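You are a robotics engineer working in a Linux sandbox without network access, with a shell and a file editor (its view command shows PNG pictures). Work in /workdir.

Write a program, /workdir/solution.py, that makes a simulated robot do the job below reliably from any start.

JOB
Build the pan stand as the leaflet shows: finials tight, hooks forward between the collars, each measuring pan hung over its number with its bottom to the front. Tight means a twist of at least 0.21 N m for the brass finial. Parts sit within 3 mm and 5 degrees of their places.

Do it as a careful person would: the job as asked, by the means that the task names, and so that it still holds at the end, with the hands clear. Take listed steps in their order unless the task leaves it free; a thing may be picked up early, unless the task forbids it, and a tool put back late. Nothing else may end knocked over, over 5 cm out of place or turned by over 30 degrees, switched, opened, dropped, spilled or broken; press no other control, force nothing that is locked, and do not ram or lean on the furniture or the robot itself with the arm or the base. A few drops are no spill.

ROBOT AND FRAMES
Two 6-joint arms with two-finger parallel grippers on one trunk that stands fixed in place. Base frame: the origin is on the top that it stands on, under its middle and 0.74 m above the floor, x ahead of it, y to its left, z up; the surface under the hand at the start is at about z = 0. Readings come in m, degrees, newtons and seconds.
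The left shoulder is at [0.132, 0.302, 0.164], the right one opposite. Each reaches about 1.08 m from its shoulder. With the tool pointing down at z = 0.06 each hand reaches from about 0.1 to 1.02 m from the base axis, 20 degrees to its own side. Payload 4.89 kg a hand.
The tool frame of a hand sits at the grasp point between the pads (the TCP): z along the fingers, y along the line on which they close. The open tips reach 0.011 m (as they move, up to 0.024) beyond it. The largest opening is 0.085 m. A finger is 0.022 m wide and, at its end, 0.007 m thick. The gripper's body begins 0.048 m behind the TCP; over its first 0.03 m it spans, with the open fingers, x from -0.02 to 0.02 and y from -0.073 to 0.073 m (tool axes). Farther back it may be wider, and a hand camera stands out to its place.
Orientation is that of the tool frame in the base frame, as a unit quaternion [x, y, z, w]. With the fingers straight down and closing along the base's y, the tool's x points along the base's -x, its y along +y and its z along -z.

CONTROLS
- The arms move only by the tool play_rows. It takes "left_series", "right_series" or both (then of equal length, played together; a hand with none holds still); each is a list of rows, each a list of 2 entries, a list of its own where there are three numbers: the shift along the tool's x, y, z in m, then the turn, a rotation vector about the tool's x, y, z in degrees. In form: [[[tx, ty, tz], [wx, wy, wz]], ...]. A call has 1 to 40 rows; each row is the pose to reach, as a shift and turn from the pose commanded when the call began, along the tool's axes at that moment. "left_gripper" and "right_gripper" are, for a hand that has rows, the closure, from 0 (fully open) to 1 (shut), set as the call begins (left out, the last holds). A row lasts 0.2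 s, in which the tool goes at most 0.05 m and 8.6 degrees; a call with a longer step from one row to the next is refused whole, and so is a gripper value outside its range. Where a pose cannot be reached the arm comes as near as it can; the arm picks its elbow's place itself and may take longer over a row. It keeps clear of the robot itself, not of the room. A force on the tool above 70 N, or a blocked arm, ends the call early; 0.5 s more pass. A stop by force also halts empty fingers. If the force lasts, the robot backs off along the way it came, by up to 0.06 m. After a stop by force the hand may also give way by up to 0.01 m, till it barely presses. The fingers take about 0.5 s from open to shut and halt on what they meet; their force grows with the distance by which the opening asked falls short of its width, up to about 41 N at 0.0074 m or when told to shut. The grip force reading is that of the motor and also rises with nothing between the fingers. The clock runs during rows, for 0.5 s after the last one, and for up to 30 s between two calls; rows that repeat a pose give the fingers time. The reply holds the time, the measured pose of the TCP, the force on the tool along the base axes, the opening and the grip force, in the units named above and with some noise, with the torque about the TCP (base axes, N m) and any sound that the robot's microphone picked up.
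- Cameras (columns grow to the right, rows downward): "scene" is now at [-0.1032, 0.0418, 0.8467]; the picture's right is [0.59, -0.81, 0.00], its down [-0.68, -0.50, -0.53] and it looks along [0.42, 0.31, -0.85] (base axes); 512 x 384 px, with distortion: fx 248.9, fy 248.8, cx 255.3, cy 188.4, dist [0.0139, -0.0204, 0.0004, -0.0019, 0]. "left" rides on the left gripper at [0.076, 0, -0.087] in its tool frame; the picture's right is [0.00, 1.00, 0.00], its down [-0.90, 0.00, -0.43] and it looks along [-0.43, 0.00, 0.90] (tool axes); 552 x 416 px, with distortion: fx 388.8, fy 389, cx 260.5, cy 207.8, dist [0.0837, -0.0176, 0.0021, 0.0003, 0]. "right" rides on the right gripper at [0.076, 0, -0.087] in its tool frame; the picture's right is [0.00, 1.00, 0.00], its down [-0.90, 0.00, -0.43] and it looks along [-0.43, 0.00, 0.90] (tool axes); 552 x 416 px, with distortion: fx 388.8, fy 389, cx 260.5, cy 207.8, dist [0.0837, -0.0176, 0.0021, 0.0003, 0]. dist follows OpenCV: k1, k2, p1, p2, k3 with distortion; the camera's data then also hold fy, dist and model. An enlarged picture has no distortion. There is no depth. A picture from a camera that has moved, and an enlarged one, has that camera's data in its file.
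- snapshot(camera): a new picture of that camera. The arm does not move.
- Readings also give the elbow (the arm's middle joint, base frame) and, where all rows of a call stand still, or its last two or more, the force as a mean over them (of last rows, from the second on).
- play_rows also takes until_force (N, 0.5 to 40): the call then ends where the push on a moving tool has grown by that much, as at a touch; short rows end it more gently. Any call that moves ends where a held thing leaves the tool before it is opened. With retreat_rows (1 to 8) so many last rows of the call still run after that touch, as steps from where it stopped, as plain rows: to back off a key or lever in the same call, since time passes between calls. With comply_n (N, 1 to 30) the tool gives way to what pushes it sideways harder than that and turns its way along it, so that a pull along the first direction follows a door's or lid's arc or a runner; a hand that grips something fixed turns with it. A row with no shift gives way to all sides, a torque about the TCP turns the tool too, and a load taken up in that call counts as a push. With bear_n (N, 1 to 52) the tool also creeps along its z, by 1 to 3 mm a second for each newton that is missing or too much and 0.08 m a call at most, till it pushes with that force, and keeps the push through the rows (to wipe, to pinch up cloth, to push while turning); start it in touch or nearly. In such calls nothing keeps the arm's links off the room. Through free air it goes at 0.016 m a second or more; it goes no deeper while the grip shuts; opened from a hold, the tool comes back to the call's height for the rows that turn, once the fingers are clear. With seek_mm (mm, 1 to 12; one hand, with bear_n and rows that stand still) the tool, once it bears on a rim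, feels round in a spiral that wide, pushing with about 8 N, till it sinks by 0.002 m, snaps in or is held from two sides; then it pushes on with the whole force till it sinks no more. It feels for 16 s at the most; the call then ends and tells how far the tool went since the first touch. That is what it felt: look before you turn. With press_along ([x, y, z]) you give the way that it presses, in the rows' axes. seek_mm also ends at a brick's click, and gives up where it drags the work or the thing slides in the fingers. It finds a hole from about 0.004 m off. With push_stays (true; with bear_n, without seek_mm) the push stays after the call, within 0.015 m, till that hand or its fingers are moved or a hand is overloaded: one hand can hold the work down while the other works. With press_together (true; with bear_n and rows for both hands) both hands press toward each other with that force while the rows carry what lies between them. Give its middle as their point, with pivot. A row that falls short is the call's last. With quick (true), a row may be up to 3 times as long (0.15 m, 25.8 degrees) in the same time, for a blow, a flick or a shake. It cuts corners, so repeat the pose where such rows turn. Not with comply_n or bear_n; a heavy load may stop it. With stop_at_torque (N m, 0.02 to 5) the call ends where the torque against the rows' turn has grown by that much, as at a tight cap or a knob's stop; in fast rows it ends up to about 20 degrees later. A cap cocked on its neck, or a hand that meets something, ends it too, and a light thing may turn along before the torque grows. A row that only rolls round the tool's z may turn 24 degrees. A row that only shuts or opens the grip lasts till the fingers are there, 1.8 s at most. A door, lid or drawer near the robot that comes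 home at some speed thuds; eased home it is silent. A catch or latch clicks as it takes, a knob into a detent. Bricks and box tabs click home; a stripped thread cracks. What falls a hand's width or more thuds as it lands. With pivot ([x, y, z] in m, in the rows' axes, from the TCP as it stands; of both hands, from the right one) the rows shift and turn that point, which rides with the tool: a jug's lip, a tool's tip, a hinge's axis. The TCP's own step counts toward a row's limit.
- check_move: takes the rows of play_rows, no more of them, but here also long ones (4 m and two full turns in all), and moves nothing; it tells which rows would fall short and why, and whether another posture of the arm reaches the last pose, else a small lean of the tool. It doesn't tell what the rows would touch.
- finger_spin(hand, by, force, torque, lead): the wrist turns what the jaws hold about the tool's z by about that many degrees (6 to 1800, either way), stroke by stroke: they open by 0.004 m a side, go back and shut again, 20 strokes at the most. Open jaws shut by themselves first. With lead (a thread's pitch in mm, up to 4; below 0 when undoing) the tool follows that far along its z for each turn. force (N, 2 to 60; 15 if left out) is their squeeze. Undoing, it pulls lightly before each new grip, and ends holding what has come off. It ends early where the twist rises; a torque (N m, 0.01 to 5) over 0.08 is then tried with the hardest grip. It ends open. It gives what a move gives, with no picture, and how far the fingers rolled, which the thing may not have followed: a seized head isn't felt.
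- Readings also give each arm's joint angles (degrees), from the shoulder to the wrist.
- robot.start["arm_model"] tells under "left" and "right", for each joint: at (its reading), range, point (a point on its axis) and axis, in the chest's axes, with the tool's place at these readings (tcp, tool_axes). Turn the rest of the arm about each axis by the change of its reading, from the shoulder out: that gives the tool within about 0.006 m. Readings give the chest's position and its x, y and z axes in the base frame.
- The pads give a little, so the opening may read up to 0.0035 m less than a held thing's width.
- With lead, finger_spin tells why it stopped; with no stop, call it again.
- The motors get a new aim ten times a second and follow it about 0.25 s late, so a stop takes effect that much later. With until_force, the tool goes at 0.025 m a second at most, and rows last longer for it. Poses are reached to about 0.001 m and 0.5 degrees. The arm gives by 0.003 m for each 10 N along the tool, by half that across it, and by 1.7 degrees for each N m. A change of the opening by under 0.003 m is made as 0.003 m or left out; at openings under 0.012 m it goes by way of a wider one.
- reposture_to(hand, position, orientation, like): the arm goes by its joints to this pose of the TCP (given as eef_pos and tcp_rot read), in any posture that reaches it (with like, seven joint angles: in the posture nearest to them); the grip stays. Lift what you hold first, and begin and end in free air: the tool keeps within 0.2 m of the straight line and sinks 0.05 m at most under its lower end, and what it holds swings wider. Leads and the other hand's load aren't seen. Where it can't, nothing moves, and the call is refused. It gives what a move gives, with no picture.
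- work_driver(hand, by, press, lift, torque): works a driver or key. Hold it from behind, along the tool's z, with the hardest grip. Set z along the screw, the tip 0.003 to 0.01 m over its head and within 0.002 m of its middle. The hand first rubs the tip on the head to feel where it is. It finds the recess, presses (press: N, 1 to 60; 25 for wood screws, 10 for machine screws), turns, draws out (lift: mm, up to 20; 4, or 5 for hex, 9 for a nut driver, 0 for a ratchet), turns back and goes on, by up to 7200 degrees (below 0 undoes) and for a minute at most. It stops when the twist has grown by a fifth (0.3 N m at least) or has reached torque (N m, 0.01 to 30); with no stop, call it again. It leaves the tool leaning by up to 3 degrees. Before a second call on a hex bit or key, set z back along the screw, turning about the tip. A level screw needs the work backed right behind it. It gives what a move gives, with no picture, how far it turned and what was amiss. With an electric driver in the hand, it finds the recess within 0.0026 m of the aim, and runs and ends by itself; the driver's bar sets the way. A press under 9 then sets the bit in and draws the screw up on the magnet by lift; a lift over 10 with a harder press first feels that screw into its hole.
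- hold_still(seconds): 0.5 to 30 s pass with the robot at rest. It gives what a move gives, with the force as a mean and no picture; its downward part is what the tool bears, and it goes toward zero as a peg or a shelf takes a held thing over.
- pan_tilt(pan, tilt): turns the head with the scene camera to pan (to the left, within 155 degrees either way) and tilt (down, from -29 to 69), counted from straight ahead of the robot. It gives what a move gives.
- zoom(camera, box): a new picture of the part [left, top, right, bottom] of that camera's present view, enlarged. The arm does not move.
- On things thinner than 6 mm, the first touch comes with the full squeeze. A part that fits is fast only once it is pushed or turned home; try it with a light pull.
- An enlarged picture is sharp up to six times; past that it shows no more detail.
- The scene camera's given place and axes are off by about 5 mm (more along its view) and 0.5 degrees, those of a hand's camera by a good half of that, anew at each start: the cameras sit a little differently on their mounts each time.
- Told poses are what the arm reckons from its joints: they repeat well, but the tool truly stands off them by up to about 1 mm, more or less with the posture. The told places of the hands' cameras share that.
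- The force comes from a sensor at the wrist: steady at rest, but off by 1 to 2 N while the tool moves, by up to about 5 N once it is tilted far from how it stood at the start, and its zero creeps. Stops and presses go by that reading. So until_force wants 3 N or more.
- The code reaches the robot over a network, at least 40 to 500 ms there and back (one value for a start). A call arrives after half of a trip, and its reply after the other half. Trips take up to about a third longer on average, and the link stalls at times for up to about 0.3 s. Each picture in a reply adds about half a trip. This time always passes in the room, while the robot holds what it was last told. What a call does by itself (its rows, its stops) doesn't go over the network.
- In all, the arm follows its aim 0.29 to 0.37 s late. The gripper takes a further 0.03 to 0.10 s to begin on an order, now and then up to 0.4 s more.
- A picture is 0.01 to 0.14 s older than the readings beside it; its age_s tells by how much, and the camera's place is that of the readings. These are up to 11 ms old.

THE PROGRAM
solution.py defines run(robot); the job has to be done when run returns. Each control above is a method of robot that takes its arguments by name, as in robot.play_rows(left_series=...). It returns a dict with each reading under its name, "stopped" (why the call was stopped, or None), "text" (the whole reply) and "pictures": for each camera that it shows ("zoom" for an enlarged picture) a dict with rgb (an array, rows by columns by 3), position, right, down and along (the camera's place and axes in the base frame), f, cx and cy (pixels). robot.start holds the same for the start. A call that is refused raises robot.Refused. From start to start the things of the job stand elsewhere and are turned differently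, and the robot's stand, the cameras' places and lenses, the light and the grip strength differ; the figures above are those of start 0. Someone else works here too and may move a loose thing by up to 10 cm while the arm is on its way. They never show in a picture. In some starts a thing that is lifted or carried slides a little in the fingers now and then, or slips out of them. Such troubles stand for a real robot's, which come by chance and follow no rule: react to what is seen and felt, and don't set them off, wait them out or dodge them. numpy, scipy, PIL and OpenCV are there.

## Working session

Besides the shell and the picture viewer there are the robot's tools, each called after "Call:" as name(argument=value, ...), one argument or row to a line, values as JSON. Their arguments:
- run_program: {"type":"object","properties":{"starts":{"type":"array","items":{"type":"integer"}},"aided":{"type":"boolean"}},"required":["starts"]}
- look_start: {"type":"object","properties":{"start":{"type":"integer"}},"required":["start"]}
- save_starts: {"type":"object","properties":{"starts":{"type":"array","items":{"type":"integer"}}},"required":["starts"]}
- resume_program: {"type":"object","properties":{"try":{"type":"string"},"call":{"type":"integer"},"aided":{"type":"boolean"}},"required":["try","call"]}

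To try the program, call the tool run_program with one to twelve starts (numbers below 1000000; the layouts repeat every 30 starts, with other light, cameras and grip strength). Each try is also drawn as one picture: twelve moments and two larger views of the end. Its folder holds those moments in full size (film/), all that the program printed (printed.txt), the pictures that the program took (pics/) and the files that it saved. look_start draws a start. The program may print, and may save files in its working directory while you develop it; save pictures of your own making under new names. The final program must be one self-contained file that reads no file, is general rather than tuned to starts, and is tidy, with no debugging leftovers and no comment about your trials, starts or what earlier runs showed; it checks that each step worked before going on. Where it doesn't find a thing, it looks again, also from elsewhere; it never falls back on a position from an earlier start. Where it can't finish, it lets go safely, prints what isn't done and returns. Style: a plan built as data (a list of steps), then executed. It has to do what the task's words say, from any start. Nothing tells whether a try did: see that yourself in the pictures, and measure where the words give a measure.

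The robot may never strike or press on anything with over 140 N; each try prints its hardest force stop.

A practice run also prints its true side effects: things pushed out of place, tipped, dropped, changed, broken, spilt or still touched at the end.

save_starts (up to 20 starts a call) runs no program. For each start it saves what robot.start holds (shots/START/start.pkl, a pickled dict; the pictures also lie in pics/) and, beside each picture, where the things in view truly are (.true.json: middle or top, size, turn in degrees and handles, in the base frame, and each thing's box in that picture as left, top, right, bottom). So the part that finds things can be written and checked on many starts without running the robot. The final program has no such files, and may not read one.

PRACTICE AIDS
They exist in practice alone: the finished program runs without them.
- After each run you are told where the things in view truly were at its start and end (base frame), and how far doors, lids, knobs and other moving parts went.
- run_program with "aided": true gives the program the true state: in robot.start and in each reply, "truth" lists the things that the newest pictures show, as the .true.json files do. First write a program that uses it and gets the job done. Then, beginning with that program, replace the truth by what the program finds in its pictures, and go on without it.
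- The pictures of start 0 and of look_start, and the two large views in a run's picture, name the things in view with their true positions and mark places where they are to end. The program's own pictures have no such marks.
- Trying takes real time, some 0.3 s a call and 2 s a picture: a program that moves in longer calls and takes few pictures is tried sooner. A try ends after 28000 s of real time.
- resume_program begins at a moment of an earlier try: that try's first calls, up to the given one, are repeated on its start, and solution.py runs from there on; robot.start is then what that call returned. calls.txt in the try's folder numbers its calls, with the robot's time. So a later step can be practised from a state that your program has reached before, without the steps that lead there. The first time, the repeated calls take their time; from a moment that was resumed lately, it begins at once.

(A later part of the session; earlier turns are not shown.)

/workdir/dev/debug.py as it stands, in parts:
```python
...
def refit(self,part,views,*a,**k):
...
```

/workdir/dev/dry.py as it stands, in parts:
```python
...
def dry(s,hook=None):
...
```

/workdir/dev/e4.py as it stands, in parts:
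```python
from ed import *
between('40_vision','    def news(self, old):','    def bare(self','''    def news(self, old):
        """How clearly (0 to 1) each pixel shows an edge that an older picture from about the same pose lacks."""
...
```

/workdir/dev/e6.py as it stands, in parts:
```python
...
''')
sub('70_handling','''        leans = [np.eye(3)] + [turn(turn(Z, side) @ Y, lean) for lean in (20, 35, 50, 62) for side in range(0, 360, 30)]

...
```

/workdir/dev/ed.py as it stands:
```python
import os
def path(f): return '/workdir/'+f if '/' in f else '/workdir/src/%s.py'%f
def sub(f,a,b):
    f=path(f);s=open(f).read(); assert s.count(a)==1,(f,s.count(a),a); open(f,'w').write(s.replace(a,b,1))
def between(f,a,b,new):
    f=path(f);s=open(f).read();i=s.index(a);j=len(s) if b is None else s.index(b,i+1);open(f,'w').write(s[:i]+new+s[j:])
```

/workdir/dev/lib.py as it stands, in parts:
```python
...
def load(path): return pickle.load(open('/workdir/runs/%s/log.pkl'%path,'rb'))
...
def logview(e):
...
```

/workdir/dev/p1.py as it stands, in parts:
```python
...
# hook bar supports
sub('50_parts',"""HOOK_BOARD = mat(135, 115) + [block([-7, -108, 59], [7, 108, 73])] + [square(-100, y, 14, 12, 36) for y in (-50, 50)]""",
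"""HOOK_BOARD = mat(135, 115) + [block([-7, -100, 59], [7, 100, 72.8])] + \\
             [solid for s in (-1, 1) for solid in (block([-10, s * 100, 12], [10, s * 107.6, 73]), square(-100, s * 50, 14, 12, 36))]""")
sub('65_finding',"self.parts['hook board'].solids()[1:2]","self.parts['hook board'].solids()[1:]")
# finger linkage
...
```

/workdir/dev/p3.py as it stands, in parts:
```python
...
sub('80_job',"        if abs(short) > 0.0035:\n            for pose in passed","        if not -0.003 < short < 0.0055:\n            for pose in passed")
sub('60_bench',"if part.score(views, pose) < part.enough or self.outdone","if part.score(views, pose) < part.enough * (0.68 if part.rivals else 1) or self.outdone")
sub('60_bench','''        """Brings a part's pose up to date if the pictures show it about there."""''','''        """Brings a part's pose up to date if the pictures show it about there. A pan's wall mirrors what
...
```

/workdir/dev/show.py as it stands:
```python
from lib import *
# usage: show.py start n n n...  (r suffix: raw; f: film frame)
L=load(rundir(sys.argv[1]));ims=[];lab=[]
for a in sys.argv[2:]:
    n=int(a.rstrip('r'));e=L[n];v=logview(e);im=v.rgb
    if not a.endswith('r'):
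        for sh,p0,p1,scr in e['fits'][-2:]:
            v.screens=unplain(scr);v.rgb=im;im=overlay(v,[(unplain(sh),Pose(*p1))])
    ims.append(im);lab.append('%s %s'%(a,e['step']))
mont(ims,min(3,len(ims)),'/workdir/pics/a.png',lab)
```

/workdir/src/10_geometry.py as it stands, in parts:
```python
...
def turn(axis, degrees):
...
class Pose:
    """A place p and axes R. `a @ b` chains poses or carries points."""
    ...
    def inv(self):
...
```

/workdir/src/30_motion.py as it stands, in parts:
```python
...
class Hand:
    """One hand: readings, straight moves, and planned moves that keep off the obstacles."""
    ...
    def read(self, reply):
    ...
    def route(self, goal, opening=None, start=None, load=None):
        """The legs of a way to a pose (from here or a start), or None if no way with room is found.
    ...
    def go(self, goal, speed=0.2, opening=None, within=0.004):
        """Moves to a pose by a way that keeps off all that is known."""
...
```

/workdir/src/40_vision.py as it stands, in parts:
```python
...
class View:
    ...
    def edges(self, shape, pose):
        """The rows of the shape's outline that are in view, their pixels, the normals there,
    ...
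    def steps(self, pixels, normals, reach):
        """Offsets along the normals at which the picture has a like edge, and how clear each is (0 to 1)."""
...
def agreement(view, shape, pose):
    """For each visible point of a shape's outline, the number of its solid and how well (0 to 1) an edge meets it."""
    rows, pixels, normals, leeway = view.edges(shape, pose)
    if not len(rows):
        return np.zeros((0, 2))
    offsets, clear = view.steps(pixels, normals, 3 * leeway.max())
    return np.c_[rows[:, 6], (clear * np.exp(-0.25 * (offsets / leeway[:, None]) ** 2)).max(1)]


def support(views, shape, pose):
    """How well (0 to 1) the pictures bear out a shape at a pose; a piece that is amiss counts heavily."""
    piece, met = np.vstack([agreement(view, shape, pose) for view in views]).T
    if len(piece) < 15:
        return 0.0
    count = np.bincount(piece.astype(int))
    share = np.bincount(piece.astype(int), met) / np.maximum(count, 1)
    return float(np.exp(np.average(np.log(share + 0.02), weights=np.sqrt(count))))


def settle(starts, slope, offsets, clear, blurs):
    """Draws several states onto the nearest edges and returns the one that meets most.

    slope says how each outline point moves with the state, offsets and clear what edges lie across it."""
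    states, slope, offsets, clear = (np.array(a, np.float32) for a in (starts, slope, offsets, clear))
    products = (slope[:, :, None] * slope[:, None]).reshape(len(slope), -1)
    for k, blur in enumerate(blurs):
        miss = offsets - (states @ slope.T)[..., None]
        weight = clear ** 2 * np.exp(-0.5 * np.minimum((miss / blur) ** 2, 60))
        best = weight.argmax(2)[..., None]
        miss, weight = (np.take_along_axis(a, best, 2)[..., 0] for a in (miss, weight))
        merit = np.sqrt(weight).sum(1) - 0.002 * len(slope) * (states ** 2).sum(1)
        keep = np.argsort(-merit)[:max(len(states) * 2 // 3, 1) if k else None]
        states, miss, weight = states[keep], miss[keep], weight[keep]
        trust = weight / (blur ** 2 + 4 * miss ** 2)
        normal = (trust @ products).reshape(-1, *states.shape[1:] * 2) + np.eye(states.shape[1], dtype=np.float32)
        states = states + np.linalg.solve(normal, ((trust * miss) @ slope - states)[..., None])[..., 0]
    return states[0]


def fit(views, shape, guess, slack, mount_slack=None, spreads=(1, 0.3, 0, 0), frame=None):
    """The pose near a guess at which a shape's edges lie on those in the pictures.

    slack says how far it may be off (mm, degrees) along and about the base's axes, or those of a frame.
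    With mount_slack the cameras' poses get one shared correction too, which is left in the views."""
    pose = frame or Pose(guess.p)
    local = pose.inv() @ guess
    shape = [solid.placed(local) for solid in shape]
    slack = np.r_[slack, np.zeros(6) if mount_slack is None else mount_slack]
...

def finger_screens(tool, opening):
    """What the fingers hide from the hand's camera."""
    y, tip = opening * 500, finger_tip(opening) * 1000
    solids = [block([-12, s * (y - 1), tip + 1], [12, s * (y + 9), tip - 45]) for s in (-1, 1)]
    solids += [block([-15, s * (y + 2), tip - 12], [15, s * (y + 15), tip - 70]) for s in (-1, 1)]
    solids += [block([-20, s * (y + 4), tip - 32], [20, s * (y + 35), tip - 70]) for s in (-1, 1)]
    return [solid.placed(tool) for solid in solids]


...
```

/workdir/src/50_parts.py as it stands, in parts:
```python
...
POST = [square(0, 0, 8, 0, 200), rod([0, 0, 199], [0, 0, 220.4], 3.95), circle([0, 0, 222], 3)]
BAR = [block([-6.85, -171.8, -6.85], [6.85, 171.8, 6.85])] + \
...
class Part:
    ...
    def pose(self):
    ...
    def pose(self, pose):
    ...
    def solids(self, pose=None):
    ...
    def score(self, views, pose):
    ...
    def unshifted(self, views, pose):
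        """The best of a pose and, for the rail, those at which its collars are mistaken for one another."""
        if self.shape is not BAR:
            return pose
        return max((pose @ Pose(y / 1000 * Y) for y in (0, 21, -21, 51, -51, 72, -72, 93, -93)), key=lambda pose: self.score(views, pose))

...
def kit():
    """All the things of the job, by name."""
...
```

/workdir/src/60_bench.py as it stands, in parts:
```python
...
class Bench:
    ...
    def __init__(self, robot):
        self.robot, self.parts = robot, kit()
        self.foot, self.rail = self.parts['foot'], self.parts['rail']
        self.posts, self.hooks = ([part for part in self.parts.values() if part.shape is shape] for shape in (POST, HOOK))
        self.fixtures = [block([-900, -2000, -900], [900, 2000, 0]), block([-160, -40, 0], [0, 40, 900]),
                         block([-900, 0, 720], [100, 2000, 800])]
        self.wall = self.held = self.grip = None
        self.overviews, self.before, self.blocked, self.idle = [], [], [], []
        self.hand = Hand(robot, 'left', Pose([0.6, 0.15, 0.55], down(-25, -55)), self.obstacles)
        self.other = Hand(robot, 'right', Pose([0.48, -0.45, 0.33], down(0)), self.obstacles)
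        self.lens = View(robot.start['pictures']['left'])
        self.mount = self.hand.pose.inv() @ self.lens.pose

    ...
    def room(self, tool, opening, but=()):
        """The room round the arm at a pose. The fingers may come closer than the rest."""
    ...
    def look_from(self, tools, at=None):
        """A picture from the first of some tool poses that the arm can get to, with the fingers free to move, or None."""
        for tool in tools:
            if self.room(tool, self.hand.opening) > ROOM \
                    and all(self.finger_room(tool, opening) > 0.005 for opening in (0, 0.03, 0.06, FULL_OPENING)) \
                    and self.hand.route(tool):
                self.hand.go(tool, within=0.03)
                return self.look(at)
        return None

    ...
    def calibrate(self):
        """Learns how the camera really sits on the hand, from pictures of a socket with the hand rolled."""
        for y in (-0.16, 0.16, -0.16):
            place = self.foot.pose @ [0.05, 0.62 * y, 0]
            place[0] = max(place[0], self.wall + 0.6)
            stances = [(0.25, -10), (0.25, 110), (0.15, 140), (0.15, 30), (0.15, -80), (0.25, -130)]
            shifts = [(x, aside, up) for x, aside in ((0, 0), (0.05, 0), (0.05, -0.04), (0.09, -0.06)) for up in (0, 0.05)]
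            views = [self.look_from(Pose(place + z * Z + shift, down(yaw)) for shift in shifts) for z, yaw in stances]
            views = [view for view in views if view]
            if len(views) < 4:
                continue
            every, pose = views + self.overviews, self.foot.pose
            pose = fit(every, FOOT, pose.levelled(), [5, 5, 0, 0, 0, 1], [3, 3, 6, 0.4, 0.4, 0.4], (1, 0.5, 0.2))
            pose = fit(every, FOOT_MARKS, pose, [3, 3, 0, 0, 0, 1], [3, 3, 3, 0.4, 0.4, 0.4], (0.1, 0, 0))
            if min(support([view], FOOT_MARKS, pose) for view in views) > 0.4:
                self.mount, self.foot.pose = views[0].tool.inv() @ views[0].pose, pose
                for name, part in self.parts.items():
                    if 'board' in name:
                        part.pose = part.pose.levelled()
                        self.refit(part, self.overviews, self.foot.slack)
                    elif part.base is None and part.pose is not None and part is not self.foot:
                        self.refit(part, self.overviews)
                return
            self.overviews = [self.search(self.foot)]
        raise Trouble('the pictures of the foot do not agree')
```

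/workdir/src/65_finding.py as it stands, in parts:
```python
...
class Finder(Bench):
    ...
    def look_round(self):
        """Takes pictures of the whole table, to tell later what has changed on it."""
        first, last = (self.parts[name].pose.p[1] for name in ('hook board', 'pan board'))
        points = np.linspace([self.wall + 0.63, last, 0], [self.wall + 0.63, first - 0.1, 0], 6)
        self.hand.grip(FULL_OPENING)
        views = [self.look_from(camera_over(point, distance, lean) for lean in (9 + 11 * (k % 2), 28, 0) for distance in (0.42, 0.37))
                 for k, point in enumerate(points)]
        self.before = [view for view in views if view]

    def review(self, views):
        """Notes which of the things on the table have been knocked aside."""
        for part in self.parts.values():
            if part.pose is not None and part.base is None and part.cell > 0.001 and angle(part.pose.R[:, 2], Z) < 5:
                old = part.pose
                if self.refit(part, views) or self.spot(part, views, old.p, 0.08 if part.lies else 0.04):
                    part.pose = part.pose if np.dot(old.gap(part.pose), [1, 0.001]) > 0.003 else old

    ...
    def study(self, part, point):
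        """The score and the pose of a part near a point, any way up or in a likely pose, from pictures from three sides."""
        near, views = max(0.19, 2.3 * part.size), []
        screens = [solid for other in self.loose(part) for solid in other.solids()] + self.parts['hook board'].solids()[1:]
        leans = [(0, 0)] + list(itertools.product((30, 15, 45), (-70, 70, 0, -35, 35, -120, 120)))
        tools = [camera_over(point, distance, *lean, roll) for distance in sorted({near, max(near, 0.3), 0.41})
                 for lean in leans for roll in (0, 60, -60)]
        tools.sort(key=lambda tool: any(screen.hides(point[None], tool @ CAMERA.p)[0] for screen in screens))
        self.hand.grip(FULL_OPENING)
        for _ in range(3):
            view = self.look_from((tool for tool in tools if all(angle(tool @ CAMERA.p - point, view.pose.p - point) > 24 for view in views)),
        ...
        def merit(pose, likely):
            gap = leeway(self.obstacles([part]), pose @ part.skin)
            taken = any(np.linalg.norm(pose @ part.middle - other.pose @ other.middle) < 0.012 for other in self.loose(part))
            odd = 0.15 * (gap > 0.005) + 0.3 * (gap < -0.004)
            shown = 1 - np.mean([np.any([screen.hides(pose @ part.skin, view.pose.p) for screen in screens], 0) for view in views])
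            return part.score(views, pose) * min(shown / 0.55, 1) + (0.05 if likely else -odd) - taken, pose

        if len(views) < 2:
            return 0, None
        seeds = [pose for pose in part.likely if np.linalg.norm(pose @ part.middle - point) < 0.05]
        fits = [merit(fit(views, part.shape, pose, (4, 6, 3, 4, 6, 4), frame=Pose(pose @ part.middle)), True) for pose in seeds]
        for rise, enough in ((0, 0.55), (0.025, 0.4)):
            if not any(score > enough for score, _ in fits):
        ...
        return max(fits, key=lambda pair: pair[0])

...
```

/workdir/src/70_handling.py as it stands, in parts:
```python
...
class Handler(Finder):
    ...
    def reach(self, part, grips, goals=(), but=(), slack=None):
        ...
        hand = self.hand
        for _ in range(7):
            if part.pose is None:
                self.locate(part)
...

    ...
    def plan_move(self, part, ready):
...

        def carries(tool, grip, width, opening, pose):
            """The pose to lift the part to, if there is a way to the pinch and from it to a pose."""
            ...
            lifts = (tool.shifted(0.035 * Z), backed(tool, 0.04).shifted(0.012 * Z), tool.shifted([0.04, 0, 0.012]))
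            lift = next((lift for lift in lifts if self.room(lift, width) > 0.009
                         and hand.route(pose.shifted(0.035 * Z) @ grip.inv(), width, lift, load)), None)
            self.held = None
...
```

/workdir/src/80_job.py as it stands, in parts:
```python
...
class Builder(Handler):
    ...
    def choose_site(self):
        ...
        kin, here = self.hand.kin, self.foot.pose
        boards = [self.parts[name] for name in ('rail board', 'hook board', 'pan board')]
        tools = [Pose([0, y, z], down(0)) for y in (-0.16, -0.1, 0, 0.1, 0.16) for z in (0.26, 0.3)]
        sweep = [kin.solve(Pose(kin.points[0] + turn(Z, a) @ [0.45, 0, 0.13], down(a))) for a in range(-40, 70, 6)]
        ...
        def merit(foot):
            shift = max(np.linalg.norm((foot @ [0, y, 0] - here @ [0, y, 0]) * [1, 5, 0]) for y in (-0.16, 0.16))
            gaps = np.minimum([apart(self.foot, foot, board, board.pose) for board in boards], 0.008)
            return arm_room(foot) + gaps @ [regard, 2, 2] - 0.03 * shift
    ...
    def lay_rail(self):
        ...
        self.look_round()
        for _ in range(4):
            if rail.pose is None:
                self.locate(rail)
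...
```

View /workdir/pics/a.png

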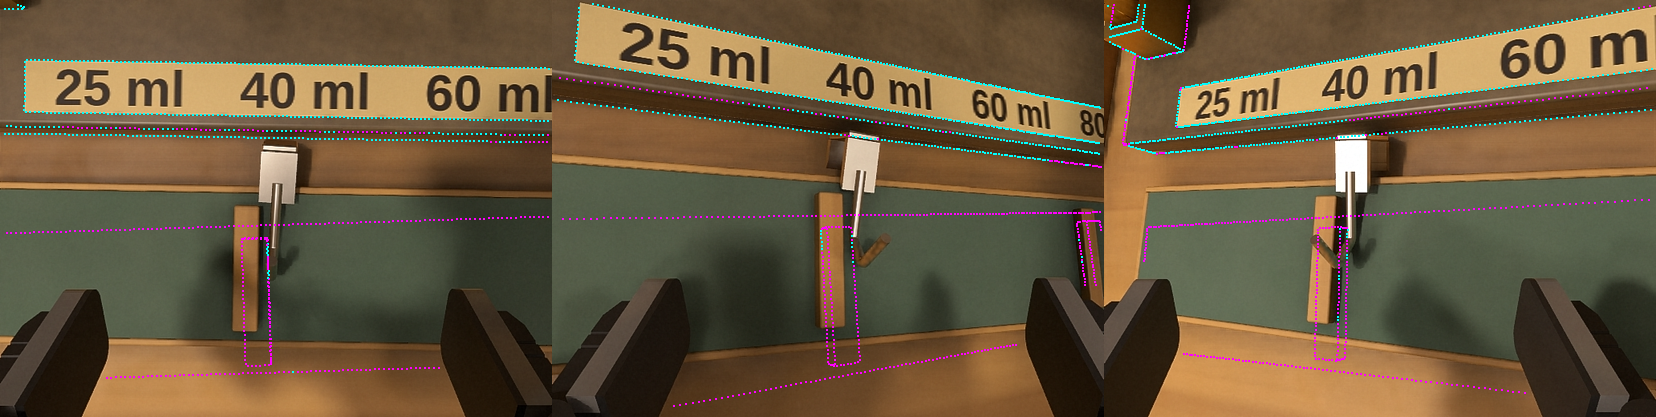

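```bash
cd /workdir/dev; cp -r ../src src_bak10; cat > /tmp/e.py <<'E'
from ed import *
sub('40_vision','''    """For each visible point of a shape's outline, the number of its solid and how well (0 to 1) an edge meets it."""
    rows, pixels, normals, leeway = view.edges(shape, pose)
    if not len(rows):
        return np.zeros((0, 2))
    offsets, clear = view.steps(pixels, normals, 3 * leeway.max())
    return np.c_[rows[:, 6], (clear * np.exp(-0.25 * (offsets / leeway[:, None]) ** 2)).max(1)]
''','''    """For each visible point of a shape's outline: the number of its solid, how well (0 to 1) an edge meets it, the normal."""
    rows, pixels, normals, margin = view.edges(shape, pose)
    if not len(rows):
        return np.zeros((0, 4))
    offsets, clear = view.steps(pixels, normals, 3 * margin.max())
    return np.c_[rows[:, 6], (clear * np.exp(-0.25 * (offsets / margin[:, None]) ** 2)).max(1), normals]
''')
sub('40_vision','''    piece, met = np.vstack([agreement(view, shape, pose) for view in views]).T
''','''    piece, met, *_ = np.vstack([agreement(view, shape, pose) for view in views]).T
''')
sub('40_vision','''def settle(''','''def crosswise(views, shape, pose):
    """How well the pictures bear out a shape's edges in the direction that fares worst. A shape that merely
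    lies along the straight edges of other things gets little."""
    ways = np.array([turn(Z, degrees)[0, :2] for degrees in range(0, 180, 10)])
    seen = [(rows[:, 1], (rows[:, 2:] @ ways.T) ** 2) for view in views for rows in [agreement(view, shape, pose)] if len(rows) > 10]
    return float(np.mean([(met @ weights / weights.sum(0)).min() for met, weights in seen] or 0))


def settle(''')
s=open('/workdir/src/40_vision.py').read()
a=s.index('def fit(');b=s.index('def finger_screens')
s=s[:a]+s[a:b].replace('leeway','margin')+s[b:]
open('/workdir/src/40_vision.py','w').write(s)
sub('50_parts','''        """The best of a pose and, for the rail, those at which its collars are mistaken for one another."""
        if self.shape is not BAR:
''','''        """The best of a pose and those that are easily taken for it: a post's ends swapped, the rail's collars mixed up."""
        if self.shape is POST:
            return max((pose, pose @ Pose(0.2 * Z, turn(X, 180))), key=lambda pose: support(views, POST[1:], pose))
        if self.shape is not BAR:
''')
sub('65_finding',"near, views = max(0.19, 2.3 * part.size), []","near, views = np.clip(3.2 * part.size, 0.19, 0.4), []")
sub('65_finding',"""            return part.score(views, pose) * min(shown / 0.55, 1) + (0.05 if likely else -odd) - taken, pose

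        if len(views) < 2:
            return 0, None
""","""            score = min(part.score(views, pose), 1.4 * crosswise(views, part.shape, pose))
            return score * min(shown / 0.55, 1) + (0.05 if likely else -odd) - taken, pose

        if len(views) < 2:
            return 0, None
        for board in self.boards:
            if sum(len(agreement(view, board.shape, board.pose)) for view in views) > 250 and board.score(views, board.pose) < 0.3:
                self.refit(board, views)
""")
sub('65_finding',"""        fits = [merit(fit(views, part.shape, pose, (4, 6, 3, 4, 6, 4), frame=Pose(pose @ part.middle)), True) for pose in seeds]
""","""        seeds = [fit(views, part.shape, pose, (4, 6, 3, 4, 6, 4), frame=Pose(pose @ part.middle)) for pose in seeds]
        fits = [merit(part.unshifted(views, pose), True) for pose in seeds]
""")
sub('65_finding',"for _ in range(4):\n            place = grid","for _ in range(7):\n            place = grid")
sub('60_bench',"""        self.posts, self.hooks = (""","""        self.boards = [self.parts[name] for name in ('rail board', 'hook board', 'pan board')]
        self.posts, self.hooks = (""")
sub('60_bench','''that the arm can get to, with the fingers free to move, or None."""''','''that the arm can get to and from, with the fingers free to move, or None."""''')
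sub('60_bench',"and self.hand.route(tool):\n                self.hand.go(tool, within","and self.hand.route(tool) and self.hand.route(self.hand.home, start=tool):\n                self.hand.go(tool, within")
sub('60_bench',"""                for name, part in self.parts.items():
                    if 'board' in name:""","""                for part in self.parts.values():
                    if part in self.boards:""")
sub('80_job',"""        boards = [self.parts[name] for name in ('rail board', 'hook board', 'pan board')]
""","")
sub('80_job',"for board in boards]","for board in self.boards]")
sub('65_finding',"self.before = [view for view in views if view]","self.before = [view for view in views if view] or self.before")
sub('70_handling',"""            lift = next((lift for lift in lifts if self.room(lift, width) > 0.009
                         and hand""","""            lift = next((lift for lift in lifts if self.room(lift, width) > 0.009 and comes_free(lift.p - tool.p)
                         and hand""")
sub('70_handling',"""        def carries(tool""","""        def comes_free(shift):
            skin, obstacles = part.pose @ part.skin, self.obstacles([part])
            return leeway(obstacles, skin + np.linspace(0.008 * Z, shift, 6)[:, None]) > min(leeway(obstacles, skin), 0) - 0.002

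        def carries(tool""")
E
python3 /tmp/e.py; grep -n "find_wire" -A12 ../src/80_job.py | head -16
cat > studyeval2.py <<'E'
from lib import *
K=kit();S=pickle.load(open('/tmp/studies.pkl','rb'));res=[]
for o in S:
    part=K[o['name']];pose=Pose(*o['es'][0]['fits'][0][1]);views=[logview(e) for e in o['es']]
    scr=[]
    for n,p in o['es'][0]['parts'].items():
        if n!=o['name'] and K[n].lies: scr+=K[n].solids(Pose(*p))
        if n=='hook board': scr+=K[n].solids(Pose(*p))[1:]
    for v in views: v.screens+=scr
    res.append((o['name'],o['err'],min(part.score(views,pose),1.4*crosswise(views,part.shape,pose))))
    if part.shape is POST:
        q=part.unshifted(views,pose);print('post',o['run'],o['ns'][0],'%.3f'%o['err'],'%.2f'%res[-1][2],'flipped' if q is not pose else '', np.round([support(views,POST[1:],p) for p in (pose,pose@Pose(0.2*Z,turn(X,180)))],2))
    for n in ('rail board','hook board','pan board'):
        b=K[n];b.pose=Pose(*o['es'][0]['parts'][n]);c=sum(len(agreement(v,b.shape,b.pose)) for v in views)
        if c>250 and b.score(views,b.pose)<0.3:
            q=fit(views,b.shape,b.pose,b.slack);s=b.score(views,q)
            if s>b.enough: print(o['run'],o['ns'][0],n,c,'%.2f %.2f'%(b.score(views,b.pose),s),b.pose.inv()@q)
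for good in (True,False):
    a=np.sort([r[2] for r in res if (r[1]<0.008)==good and (good or r[1]>0.015)]);print(good,np.round(a[:14] if good else a[::-1][:14],2))
E
time python3 studyeval2.py | cut -c1-150
```

```text
331:    def find_wire(self, hook):
332-        """Measures how a hook sits on the rail."""
333-        rail = self.rail
334-        for lean in (45, 55, 35):
335-            view = self.look_from([camera_over(hook.pose @ (WIRE[2] / 1000), 0.17, lean, rail.pose.yaw, rail.pose.yaw)])
336-            views = view and [view, self.look(hook.pose @ [[0, -0.04, 0.01], [0.04, 0.04, -0.055]])]
337-            if view and self.refit(rail, views, SWAY) and self.refit(hook, views, (0.3, 2, 0.3, 1, 2, 2)):
338-                print('   seen', hook.local)
339-                return
340-        hook.likely = [hook.pose]
341-        hook.lose()
342-        raise Trouble('the %s is not to be seen on the rail' % hook.name)
343-
--
368:            self.find_wire(hook)
369-        grips = [(Pose([0, 0, 0.015 - depth], down(yaw, tilt)) @ Pose((0.007 - finger_tip(2 * radius)) * Z), 2 * radius + 0.018)Traceback (most recent call last):
  File "/tmp/e.py", line 1, in <module>
    from ed import *
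ModuleNotFoundError: No module named 'ed'
Traceback (most recent call last):
  File "/workdir/dev/studyeval2.py", line 10, in <module>
    res.append((o['name'],o['err'],min(part.score(views,pose),1.4*crosswise(views,part.shape,pose))))
                                                                  ^^^^^^^^^
NameError: name 'crosswise' is not defined

real	0m0.522s
user	0m0.608s
sys	0m0.113s
```

```bash
cd /workdir/dev; PYTHONPATH=. python3 /tmp/e.py; time python3 studyeval2.py | cut -c1-150
```

```text
post 039_start150 31 0.002 0.66  [0.4  0.06]
post 039_start150 35 0.002 0.70  [0.4  0.05]
post 039_start150 39 0.002 0.71  [0.38 0.04]
post 039_start150 43 0.002 0.68  [0.4  0.05]
039_start155 177 hook board 2046 0.25 0.42 [-1.   0.7 -0.4] mm [-0.17  0.22  0.29] deg
post 039_start156 68 0.138 0.22  [0.13 0.08]
post 039_start156 71 0.249 0.20 flipped [0.04 0.05]
post 039_start156 74 0.057 0.02  [0.15 0.03]
post 039_start156 77 0.252 0.17 flipped [0.05 0.07]
post 039_start156 80 0.157 0.04  [0.42 0.11]
post 039_start156 90 0.003 0.78  [0.49 0.25]
post 039_start158 58 0.003 0.85  [0.44 0.  ]
039_start158 131 hook board 1705 0.10 0.69 [ -5.1 -12.7  -0.4] mm [1.24 0.14 0.25] deg
039_start158 135 hook board 838 0.10 0.81 [ -5.3 -13.1   0.4] mm [1.24 0.05 0.1 ] deg
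039_start158 154 hook board 1604 0.07 0.60 [ -1.3 -12.5   0.4] mm [ 0.45  0.2  -0.02] deg
039_start158 157 hook board 1391 0.12 0.65 [ -1.5 -12.5  -0.2] mm [0.36 0.29 0.28] deg
039_start158 160 hook board 2058 0.08 0.40 [ 0.3 -4.5 -1. ] mm [ 2.07  0.36 -0.35] deg
039_start158 163 hook board 473 0.16 0.79 [ -1.1 -12.3  -0.2] mm [0.4  0.01 0.08] deg
039_start158 166 hook board 2358 0.13 0.62 [ -1.  -12.2  -0.2] mm [0.49 0.28 0.09] deg
039_start158 184 hook board 2159 0.12 0.58 [ -1.6 -12.2  -0.1] mm [0.42 0.25 0.14] deg
039_start158 187 hook board 2465 0.13 0.67 [ -1.3 -12.8  -0.7] mm [0.13 0.39 0.03] deg
039_start158 197 hook board 2270 0.12 0.69 [ -1.4 -12.6   0.1] mm [0.23 0.41 0.01] deg
post 044_start23 50 0.014 0.09 flipped [0.   0.25]
post 044_start23 67 0.051 0.10 flipped [0.   0.03]
post 048_start1000 64 0.002 0.71  [0.44 0.05]
048_start1006 134 hook board 2213 0.22 0.60 [-0.9  1.9 -1.8] mm [-0.01  0.39  0.57] deg
post 048_start1009 43 0.231 0.18  [0.14 0.06]
post 048_start1009 46 0.158 0.02  [0.17 0.07]
post 048_start1009 49 0.176 0.42 flipped [0.06 0.11]
post 048_start1009 59 0.002 0.63  [0.53 0.05]
048_start1009 239 hook board 887 0.21 0.69 [ 2.8  0.7 -0.2] mm [ 0.07 -0.26  0.18] deg
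post 048_start1017 48 0.020 0.84 flipped [0.  0.5]
post 048_start1022 43 0.241 0.22 flipped [0.05 0.06]
post 048_start1022 46 0.002 0.74 flipped [0.  0.1]
post 048_start1025 47 0.021 0.58 flipped [0.   0.27]
post 048_start1025 57 0.002 0.67  [0.41 0.09]
048_start1028 147 rail board 1120 0.19 0.52 [4.6 4.8 1.5] mm [-0.06 -0.18  0.3 ] deg
048_start1028 193 rail board 1120 0.07 0.67 [-9.9 -3.5 -0.8] mm [-2.62  0.06 -0.07] deg
048_start1028 197 rail board 1064 0.07 0.67 [-9.9 -3.4 -0.3] mm [-2.75 -0.13 -0.  ] deg
048_start1028 201 rail board 1068 0.07 0.68 [-9.9 -3.6 -0.7] mm [-2.77  0.1  -0.12] deg
048_start1028 205 rail board 1062 0.07 0.69 [-10.   -3.6  -0.2] mm [-2.67 -0.1  -0.01] deg
048_start1028 209 rail board 1067 0.06 0.68 [-11.   -3.5  -0.4] mm [-2.93 -0.11 -0.02] deg
048_start1028 213 rail board 1063 0.07 0.70 [-11.3  -3.5  -0.4] mm [-3.1   0.05 -0.01] deg
048_start1028 217 rail board 1060 0.09 0.49 [-11.2   9.6   1.8] mm [-3.01  0.07  0.04] deg
048_start1028 220 rail board 604 0.07 0.63 [-12.   -1.7   0.2] mm [-2.98 -0.24  0.51] deg
048_start1028 224 rail board 584 0.09 0.64 [-12.2  -1.6  -0.3] mm [-2.92 -0.39  0.21] deg
048_start1028 227 rail board 594 0.08 0.65 [-12.3  -1.8  -0.1] mm [-2.94 -0.25  0.12] deg
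048_start1028 231 rail board 554 0.08 0.63 [-12.3  -1.6  -0.1] mm [-2.96 -0.1   0.57] deg
048_start1028 235 rail board 576 0.07 0.66 [-12.2  -1.5   0.3] mm [-2.96 -0.27  0.59] deg
True [0.19 0.32 0.39 0.42 0.44 0.44 0.45 0.45 0.45 0.46 0.46 0.47 0.47 0.47]
False [0.84 0.74 0.58 0.54 0.48 0.42 0.4  0.33 0.29 0.28 0.27 0.22 0.22 0.22]
real	0m58.974s
user	1m6.995s
sys	0m0.254s
```

```bash
cd /workdir/dev; cat > /tmp/e.py <<'E'
from ed import *
sub('50_parts',"key=lambda pose: support(views, POST[1:], pose))","key=lambda pose: support(views, POST[1:], pose) or 0.18)")
E
PYTHONPATH=. python3 /tmp/e.py; echo "print([(o['run'],o['ns'][0],o['name'],round(r[2],2)) for o,r in zip(S,res) if r[1]<0.008 and r[2]<0.42])" >> studyeval2.py; python3 studyeval2.py | tail -1; cat dryall.sh; cat dry.py | head -60
```

```text
[('039_start151', 119, 'finial 2', 0.42), ('039_start157', 208, '40 ml pan', 0.19), ('048_start1009', 245, '40 ml pan', 0.39), ('048_start1028', 291, 'hook 3', 0.32)]
#!/bin/bash
cd /workdir/dev; export OMP_NUM_THREADS=1 OPENBLAS_NUM_THREADS=1
L=(${@:-$(seq 0 29)}); n=${#L[@]}; h=$(((n+1)/2))
python3 dry.py ${L[@]:0:$h} > /tmp/d1.txt 2>&1 & python3 dry.py ${L[@]:$h} > /tmp/d2.txt 2>&1; wait; cat /tmp/d1.txt /tmp/d2.txt
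"""Runs the plan without vision or physics on a layout, to test the motion planning."""
from layouts import *
import io,contextlib,lib
G=vars(lib)
def truth(s):
    T=layout(s);hb=tp(T['hook board'][0]) if 'hook board' in T else flat(np.mean([t['centre'] for t in T['square brass post']],0)*[1,1,0]+[0.1,0,0])
    foot=tp(T['limestone foot'][0]) if 'limestone foot' in T else flat(hb.p+[-0.1,0.34,0])
    r=T['collared brass rail'][0];rail=tp(r).shifted(r['centre'][2]*Z)
    if s in(5,17,23,28): rail=rail@Pose(R=turn(Y,-90))
    rb=tp(T['rail board'][0]) if 'rail board' in T else (rail.levelled() if rail.p[2]>0.02 else flat(foot.p+[0.19,0,0]))
    pb=tp(T['pan board'][0]) if 'pan board' in T else flat([hb.p[0]-0.008,foot.p[1]+0.335,0])
    P={'foot':foot,'hook board':hb,'rail':rail,'rail board':rb,'pan board':pb}
    for k,t in enumerate(sorted(T['brass finial'],key=lambda t:t['centre'][1]),1): P['finial %d'%k]=flat([*t['centre'][:2],0.012])
    for n,(x,y) in zip(PANS,((-0.045,-0.05),(0.113,0.05),(-0.045,0.05),(0.113,-0.05))): P[n]=pb@flat([x,y,0.012+PANS[n][1]/1000],180)
    return P
class Dummy:
    def __init__(s,tool): s.tool=tool;s.screens=[];s.pose=tool@CAMERA;s.twin=None
class Dry:
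    Refused=RuntimeError
    def __init__(s,start): s.start=start;s.r={k:v for k,v in start.items() if k.startswith(('left','right'))};s.r.update(text='',stopped=None);s.rows=0;s.worst=(1,'');s.step='';s.width=0.028
    def set(s,hand,P):
        q=hand.kin.solve(P);a=np.zeros(7);n=hand.name
        if q is None: s.worst=(-1,s.step+' unreachable');q=hand.q
        a[JOINTS]=q;s.r.update({n+'_eef_pos':P.p,n+'_tcp_rot':Rotation.from_matrix(P.R).as_quat(),n+'_joint angles':a});return q
    def play_rows(s,**k):
        hand=s.b.hand if s.b.hand.name+'_series' in k else s.b.other;rows,g=k[hand.name+'_series'],k.get(hand.name+'_gripper')
        qs=[s.set(hand,hand.aim@Pose(p,turn(w,1))) for p,w in rows];s.rows+=len(qs)+3
        if s.b.held and hand.load is not None:
            ps=[p@s.b.grip@s.b.held.middle for p in hand.kin.poses(qs)];k=s.b.held.name[:4].replace('ml','').strip('0123456789 ') or 'pan'
            s.edge[k]=min(s.edge.get(k,1),s.b.wall+0.81-max(p[0] for p in ps))
            for p in ps: s.high.setdefault(k,[]).append(p[2]>0.12)
        if np.abs(np.diff([hand.q]+qs,axis=0)).max()>30: s.worst=(-2,s.step+' jump')
        c=hand.kin.clearance(qs[::2],s.b.obstacles())
        if c.min()<s.worst[0] and hand is s.b.hand:
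            import traceback
            s.worst=(c.min(),s.step+('' if c.min()>0.007 else ' '+'/'.join(f.name for f in traceback.extract_stack()[-5:-2])+' '+blame(s.b,hand.kin.poses(qs[::2][c.argmin()])[0],0.05)))
        if g is not None: s.r[hand.name+'_opening']=s.width if g==1 else (1-g)*FULL_OPENING
        return dict(s.r)
    def finger_spin(s,**k): s.set(s.b.hand,s.b.hand.pose.shifted(-0.006*Z));return dict(s.r,stopped='twist',text='twist')
def patch(P,robot):
    G['fit']=lambda views,shape,guess,*a,**k:guess
    G['support']=lambda views,shape,pose:0.9 if shape is not HOLES or abs(pose.R[:,2]@robot.b.rail.pose.R[:,2])>0.7 else 0.1
    Bench.look=lambda b,at=None:Dummy(b.hand.pose)
    def spot(b,part,*a,**k):
        if part.pose is None: part.pose=P[part.name]
        return True
    Bench.spot=spot;Handler.gone=lambda b,part:False;robot.edge={};robot.high={}
    def wall(b):
        robot.b=b;b.wall=P['hook board'].p[0]-0.612;b.fixtures.append(block([-900,-2000,0],[b.wall*1000,2000,2000]))
    Bench.find_wall=wall
    def lower(b,pose,force=8): b.put(pose);return 0.0
    Handler.lower=lower
    def locate(b,part,hint=None):
        part.rest(None,robot.last[part.name]);robot.log.append(('locate',0))
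    Finder.locate=locate;robot.last={}
    if not hasattr(Handler,'_let_go'): Handler._let_go=Handler.let_go;Handler._plan_move=Handler.plan_move
    def let_go(b,*a,**k):
        part=b.held;Handler._let_go(b,*a,**k)
        if part: robot.last[part.name]=part.pose
    Handler.let_go=let_go
```

```bash
cd /workdir/dev; sed -n 60,100p dry.py; python3 show.py 039_start157 208 209 210 | tail -1; cat >> /tmp/patchdry.py <<'E'
E
python3 - <<'E'
s=open('/workdir/dev/dry.py').read()
if 'NOHOME' not in s:
    s=s.replace("def patch(P,robot):","""_route=Hand.route;NOHOME=[]
def route(h,goal,opening=None,start=None,load=None):
    r=_route(h,goal,opening,start,load)
    if r is None and goal is h.home and start is not None: NOHOME.append(h.robot.step)
    return r
Hand.route=route
import atexit,collections;atexit.register(lambda:print('no way home:',dict(collections.Counter(NOHOME))))
def patch(P,robot):""")
    open('/workdir/dev/dry.py','w').write(s)
E
time ./dryall.sh | cut -c1-170
```

```text
    Handler.let_go=let_go
    def plan_move(b,part,ready):
        r=Handler._plan_move(b,part,ready)
        if r: robot.width=r[2];robot.moves.append(b.hand.name[0].upper()+part.name+(WHY[0] if os.environ.get('W') else ''))
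        return r
    Handler.plan_move=plan_move;robot.moves=[]
    if not hasattr(Handler,'_reach'): Handler._reach=Handler.reach
    def reach(b,part,*a,**k):
        robot.width=0.066 if 'board' in part.name else {'foot':.028,'post':.016,'rail':.014,'fini':.028,'hook':.019}.get(part.name[:4]) or PANS[part.name][0]/500
        c=Handler._reach(b,part,*a,**k);robot.log.append((part.name,round(angle(b.hand.pose.R[:,2],-Z))));return c
    Handler.reach=reach
_choose=Handler.choose;WHY=['']
def choose(b,part,grips,goals=(),but=(),pose=None):
    c=_choose(b,part,grips,goals,but,pose)
    if c is None and VERBOSE and pose is None:
        def room(g,o): return min([b.room(part.pose@g,o,[part]),b.room(backed(part.pose@g,HOVER),o)]+[b.room(x@g,o,[part,*but]) for x in goals])
        g,o=max(grips,key=lambda go:room(*go))
        WHY[0]='%s at %s wall %.3f tool %s: '%(part.name,part.pose.p,b.wall,(part.pose@g).R[:,2])+' | '.join([blame(b,part.pose@g,o,[part]),blame(b,backed(part.pose@g,HOVER),o)]+[blame(b,x@g,o,[part,*but]) for x in goals])+(' foot %s'%b.foot.pose.p[:2])
    return c
Handler.choose=choose;VERBOSE=os.environ.get('V')
def dry(s,hook=None):
    P=truth(s);robot=Dry(pickle.load(open('/workdir/shots/%d/start.pkl'%s,'rb')));robot.log=[];patch(P,robot);fails=[]
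    def execute(b,plan):
        robot.b=b
        for name,need,step,*a in plan:
            robot.step=name;t=time.time()
            try:
                if hook: hook(b,name,P)
                step(*a)
                if name[:4]=='look' and len(b.before)<6: fails.append('views %d'%len(b.before))
            except Trouble as e:
                fails.append('%s: %s'%(name,e) if not VERBOSE else '' if fails and 'pan' in name and 'hook' in ''.join(fails) else '\n    %s: %s'%(name,WHY[0] if 'no room' in str(e) or 'no place' in str(e) else e))
                if b.held: b.held.pose=Pose([5,5,5]);b.held=b.grip=b.hand.load=None
                if not name.startswith(('hook','fin')) and 'pan' not in name: break
            if time.time()-t>25: fails.append('%s slow %.0f'%(name,time.time()-t))
    G['execute']=execute
    with contextlib.redirect_stdout(io.StringIO()): G['run'](robot)
    return robot,fails,P
if __name__=='__main__':
    for s in map(int,sys.argv[1:]):
        t=time.time();r,fails,P=dry(s);b=r.b
0 13s rows 3574 worst 13 finial 2 move [75. -3.] 0 takes 16 [] board [0.005 3.   ] edge {'post': 180, 'rail': 105, 'fini': 77, 'hook': 39, 'm': 117} high {'post': np.int6
1 16s rows 3805 worst 13 hook 1 move [60.  0.] 8 takes 15 ['Lrail', 'Lfinial 2'] board [0. 0.] edge {'rail': 103, 'post': 203, 'fini': 75, 'hook': 48, 'm': 123} high {'ra
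2 16s rows 3618 worst 13 hook 1 move [60.  3.] 9 takes 15 ['Lfinial 2'] board [0. 0.] edge {'post': 211, 'rail': 114, 'fini': 66, 'hook': 59, 'm': 111} high {'post': np.i
3 17s rows 3880 worst 13 hook 4 move [75.  0.] 3 takes 16 ['Lrail', 'Lfinial 2'] board [0.02 0.  ] edge {'rail': 120, 'post': 207, 'fini': 79, 'hook': 41, 'm': 109} high 
4 13s rows 3682 worst 10 finial 2 move [ 60. -24.] -2 takes 15 ['Lrail'] board [0. 0.] edge {'rail': 129, 'post': 189, 'fini': 76, 'hook': 46, 'm': 124} high {'rail': np.
5 17s rows 3818 worst 12 finial 2 move [75. -6.] 2 takes 15 ['Lrail', 'Lfinial 2'] board [0. 0.] edge {'rail': 120, 'post': 190, 'fini': 74, 'hook': 46, 'm': 111} high {'
6 17s rows 3777 worst 12 hook 1 move [60. -9.] 6 takes 15 ['Lrail', 'Lfinial 2'] board [0. 0.] edge {'rail': 116, 'post': 209, 'fini': 75, 'hook': 50, 'm': 123} high {'ra
7 16s rows 3738 worst 12 finial 1 move [120.  -3.] 6 takes 16 ['Lfinial 2'] board [ 0.015 12.   ] edge {'post': 203, 'rail': 123, 'fini': 73, 'hook': 42, 'm': 117} high {
8 14s rows 3832 worst 13 hook 4 move [90. -0.] -1 takes 16 ['Lrail'] board [0.03 0.  ] edge {'rail': 112, 'post': 179, 'fini': 78, 'hook': 33, 'm': 111} high {'rail': np.
9 15s rows 3567 worst 9 finial 2 move [98. -0.] -1 takes 16 [] board [0.005 6.   ] edge {'post': 176, 'rail': 115, 'fini': 62, 'hook': 30, 'm': 108} high {'post': np.int6
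10 16s rows 3549 worst 12 rail move [60.  6.] 5 takes 15 ['Lfinial 2'] board [0. 0.] edge {'post': 207, 'rail': 130, 'fini': 76, 'hook': 45, 'm': 117} high {'post': np.in
11 23s rows 3688 worst 13 finial 1 move [ 30. -21.] 10 takes 14 ['Lrail', 'Lfinial 2'] board [0. 0.] edge {'rail': 76, 'post': 207, 'fini': 78, 'hook': 79, 'm': 124} high
12 18s rows 3657 worst 13 finial 1 move [60. -0.] 10 takes 16 ['Lfinial 2'] board [ 0.015 21.   ] edge {'post': 211, 'rail': 122, 'fini': 77, 'hook': 61, 'm': 135} high {
13 25s rows 3720 worst 12 80 ml pan move [60.  3.] 7 takes 16 ['Lfinial 2'] board [ 0.005 12.   ] edge {'post': 189, 'rail': 120, 'fini': 98, 'hook': 90, 'm': 144} high {
14 17s rows 3688 worst 11 80 ml pan move [105.  15.] -2 takes 16 ['Lfinial 2'] board [ 0.03 21.  ] edge {'post': 172, 'rail': 92, 'fini': 59, 'hook': 29, 'm': 107} high {
no way home: {}
15 16s rows 3643 worst 12 hook 4 move [75.  6.] 8 takes 15 ['Lfinial 2'] board [0. 0.] edge {'post': 209, 'rail': 122, 'fini': 70, 'hook': 55, 'm': 120} high {'post': np.
16 19s rows 3578 worst 13 looking round move [60. -3.] 9 takes 15 ['Lfinial 2'] board [0. 0.] edge {'post': 210, 'rail': 77, 'fini': 77, 'hook': 76, 'm': 124} high {'post
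17 16s rows 3600 worst 13 finial 2 move [68. 33.] 7 takes 15 ['Lfinial 2'] board [0. 0.] edge {'post': 207, 'rail': 57, 'fini': 52, 'hook': 50, 'm': 125} high {'post': np
18 16s rows 3638 worst 12 hook 1 move [45. -6.] 14 takes 15 ['Lfinial 2'] board [0. 0.] edge {'post': 227, 'rail': 126, 'fini': 69, 'hook': 106, 'm': 151} high {'post': n
19 15s rows 3546 worst 13 hook 4 move [75.  3.] -1 takes 15 ['Lfinial 2'] board [0. 0.] edge {'post': 180, 'rail': 86, 'fini': 78, 'hook': 34, 'm': 112} high {'post': np.
20 25s rows 4113 worst 10 80 ml pan move [90. 12.] -5 takes 16 ['Lrail', 'Lfinial 2', 'L80 ml pan'] board [0.025 3.   ] edge {'rail': 103, 'post': 183, 'fini': 58, 'hook'
21 17s rows 3928 worst 13 finial 2 move [90. -3.] -4 takes 16 ['Lrail', 'Lfinial 2'] board [0. 3.] edge {'rail': 104, 'post': 189, 'fini': 62, 'hook': 33, 'm': 103} high 
22 26s rows 3968 worst 10 80 ml pan move [60. -0.] 2 takes 15 ['Lrail', 'Lfinial 2', 'L80 ml pan'] board [0. 0.] edge {'rail': 98, 'post': 182, 'fini': 70, 'hook': 37, 'm
23 14s rows 3517 worst 10 rail move [90.  0.] 0 takes 15 [] board [0. 0.] edge {'post': 178, 'rail': 57, 'fini': 81, 'hook': 35, 'm': 114} high {'post': np.int64(163), 'r
24 14s rows 3476 worst 13 finial 1 move [60.  0.] -2 takes 15 [] board [0. 0.] edge {'post': 176, 'rail': 91, 'fini': 63, 'hook': 33, 'm': 111} high {'post': np.int64(164
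25 19s rows 3576 worst 13 finial 1 move [90.  0.] 5 takes 15 ['Lfinial 2'] board [0. 0.] edge {'post': 202, 'rail': 88, 'fini': 75, 'hook': 40, 'm': 112} high {'post': np
26 19s rows 3635 worst 12 hook 3 move [90.  6.] 11 takes 15 ['Lfinial 2'] board [0. 0.] edge {'post': 204, 'rail': 101, 'fini': 50, 'hook': 57, 'm': 130} high {'post': np
27 18s rows 3693 worst 13 hook 3 move [ 75. -12.] -3 takes 16 ['Lfinial 2'] board [0.015 9.   ] edge {'post': 196, 'rail': 115, 'fini': 66, 'hook': 35, 'm': 112} high {'p
28 13s rows 3448 worst 8 finial 2 move [ 60. -30.] -2 takes 15 [] board [0. 0.] edge {'post': 183, 'rail': 60, 'fini': 70, 'hook': 41, 'm': 118} high {'post': np.int64(16
29 17s rows 3718 worst 13 hook 2 move [105.   0.] -1 takes 16 ['Lfinial 2'] board [0.035 0.   ] edge {'post': 179, 'rail': 118, 'fini': 58, 'hook': 33, 'm': 111} high {'p
no way home: {}
real	4m22.366s
user	8m25.754s
sys	0m1.245s
```

View /workdir/pics/a.png

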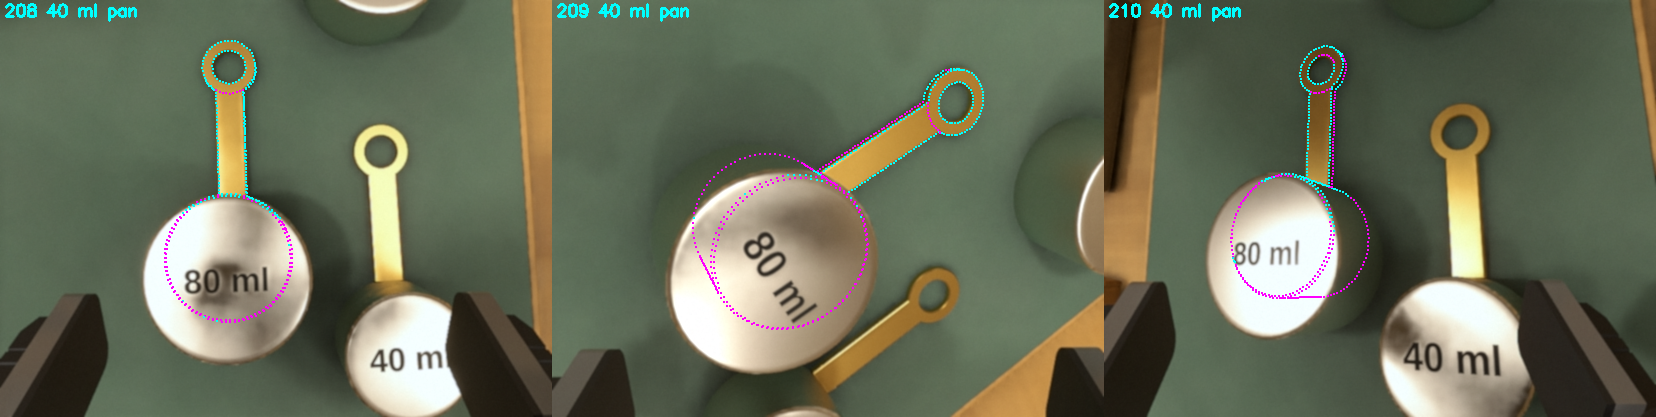

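```bash
cd /workdir/dev; python3 mk.py; python3 -c "import ast;ast.parse(open('/workdir/solution.py').read())"; grep -c dropstat ../solution.py; grep -c SHARE ../solution.py
```

```text
0
0
```

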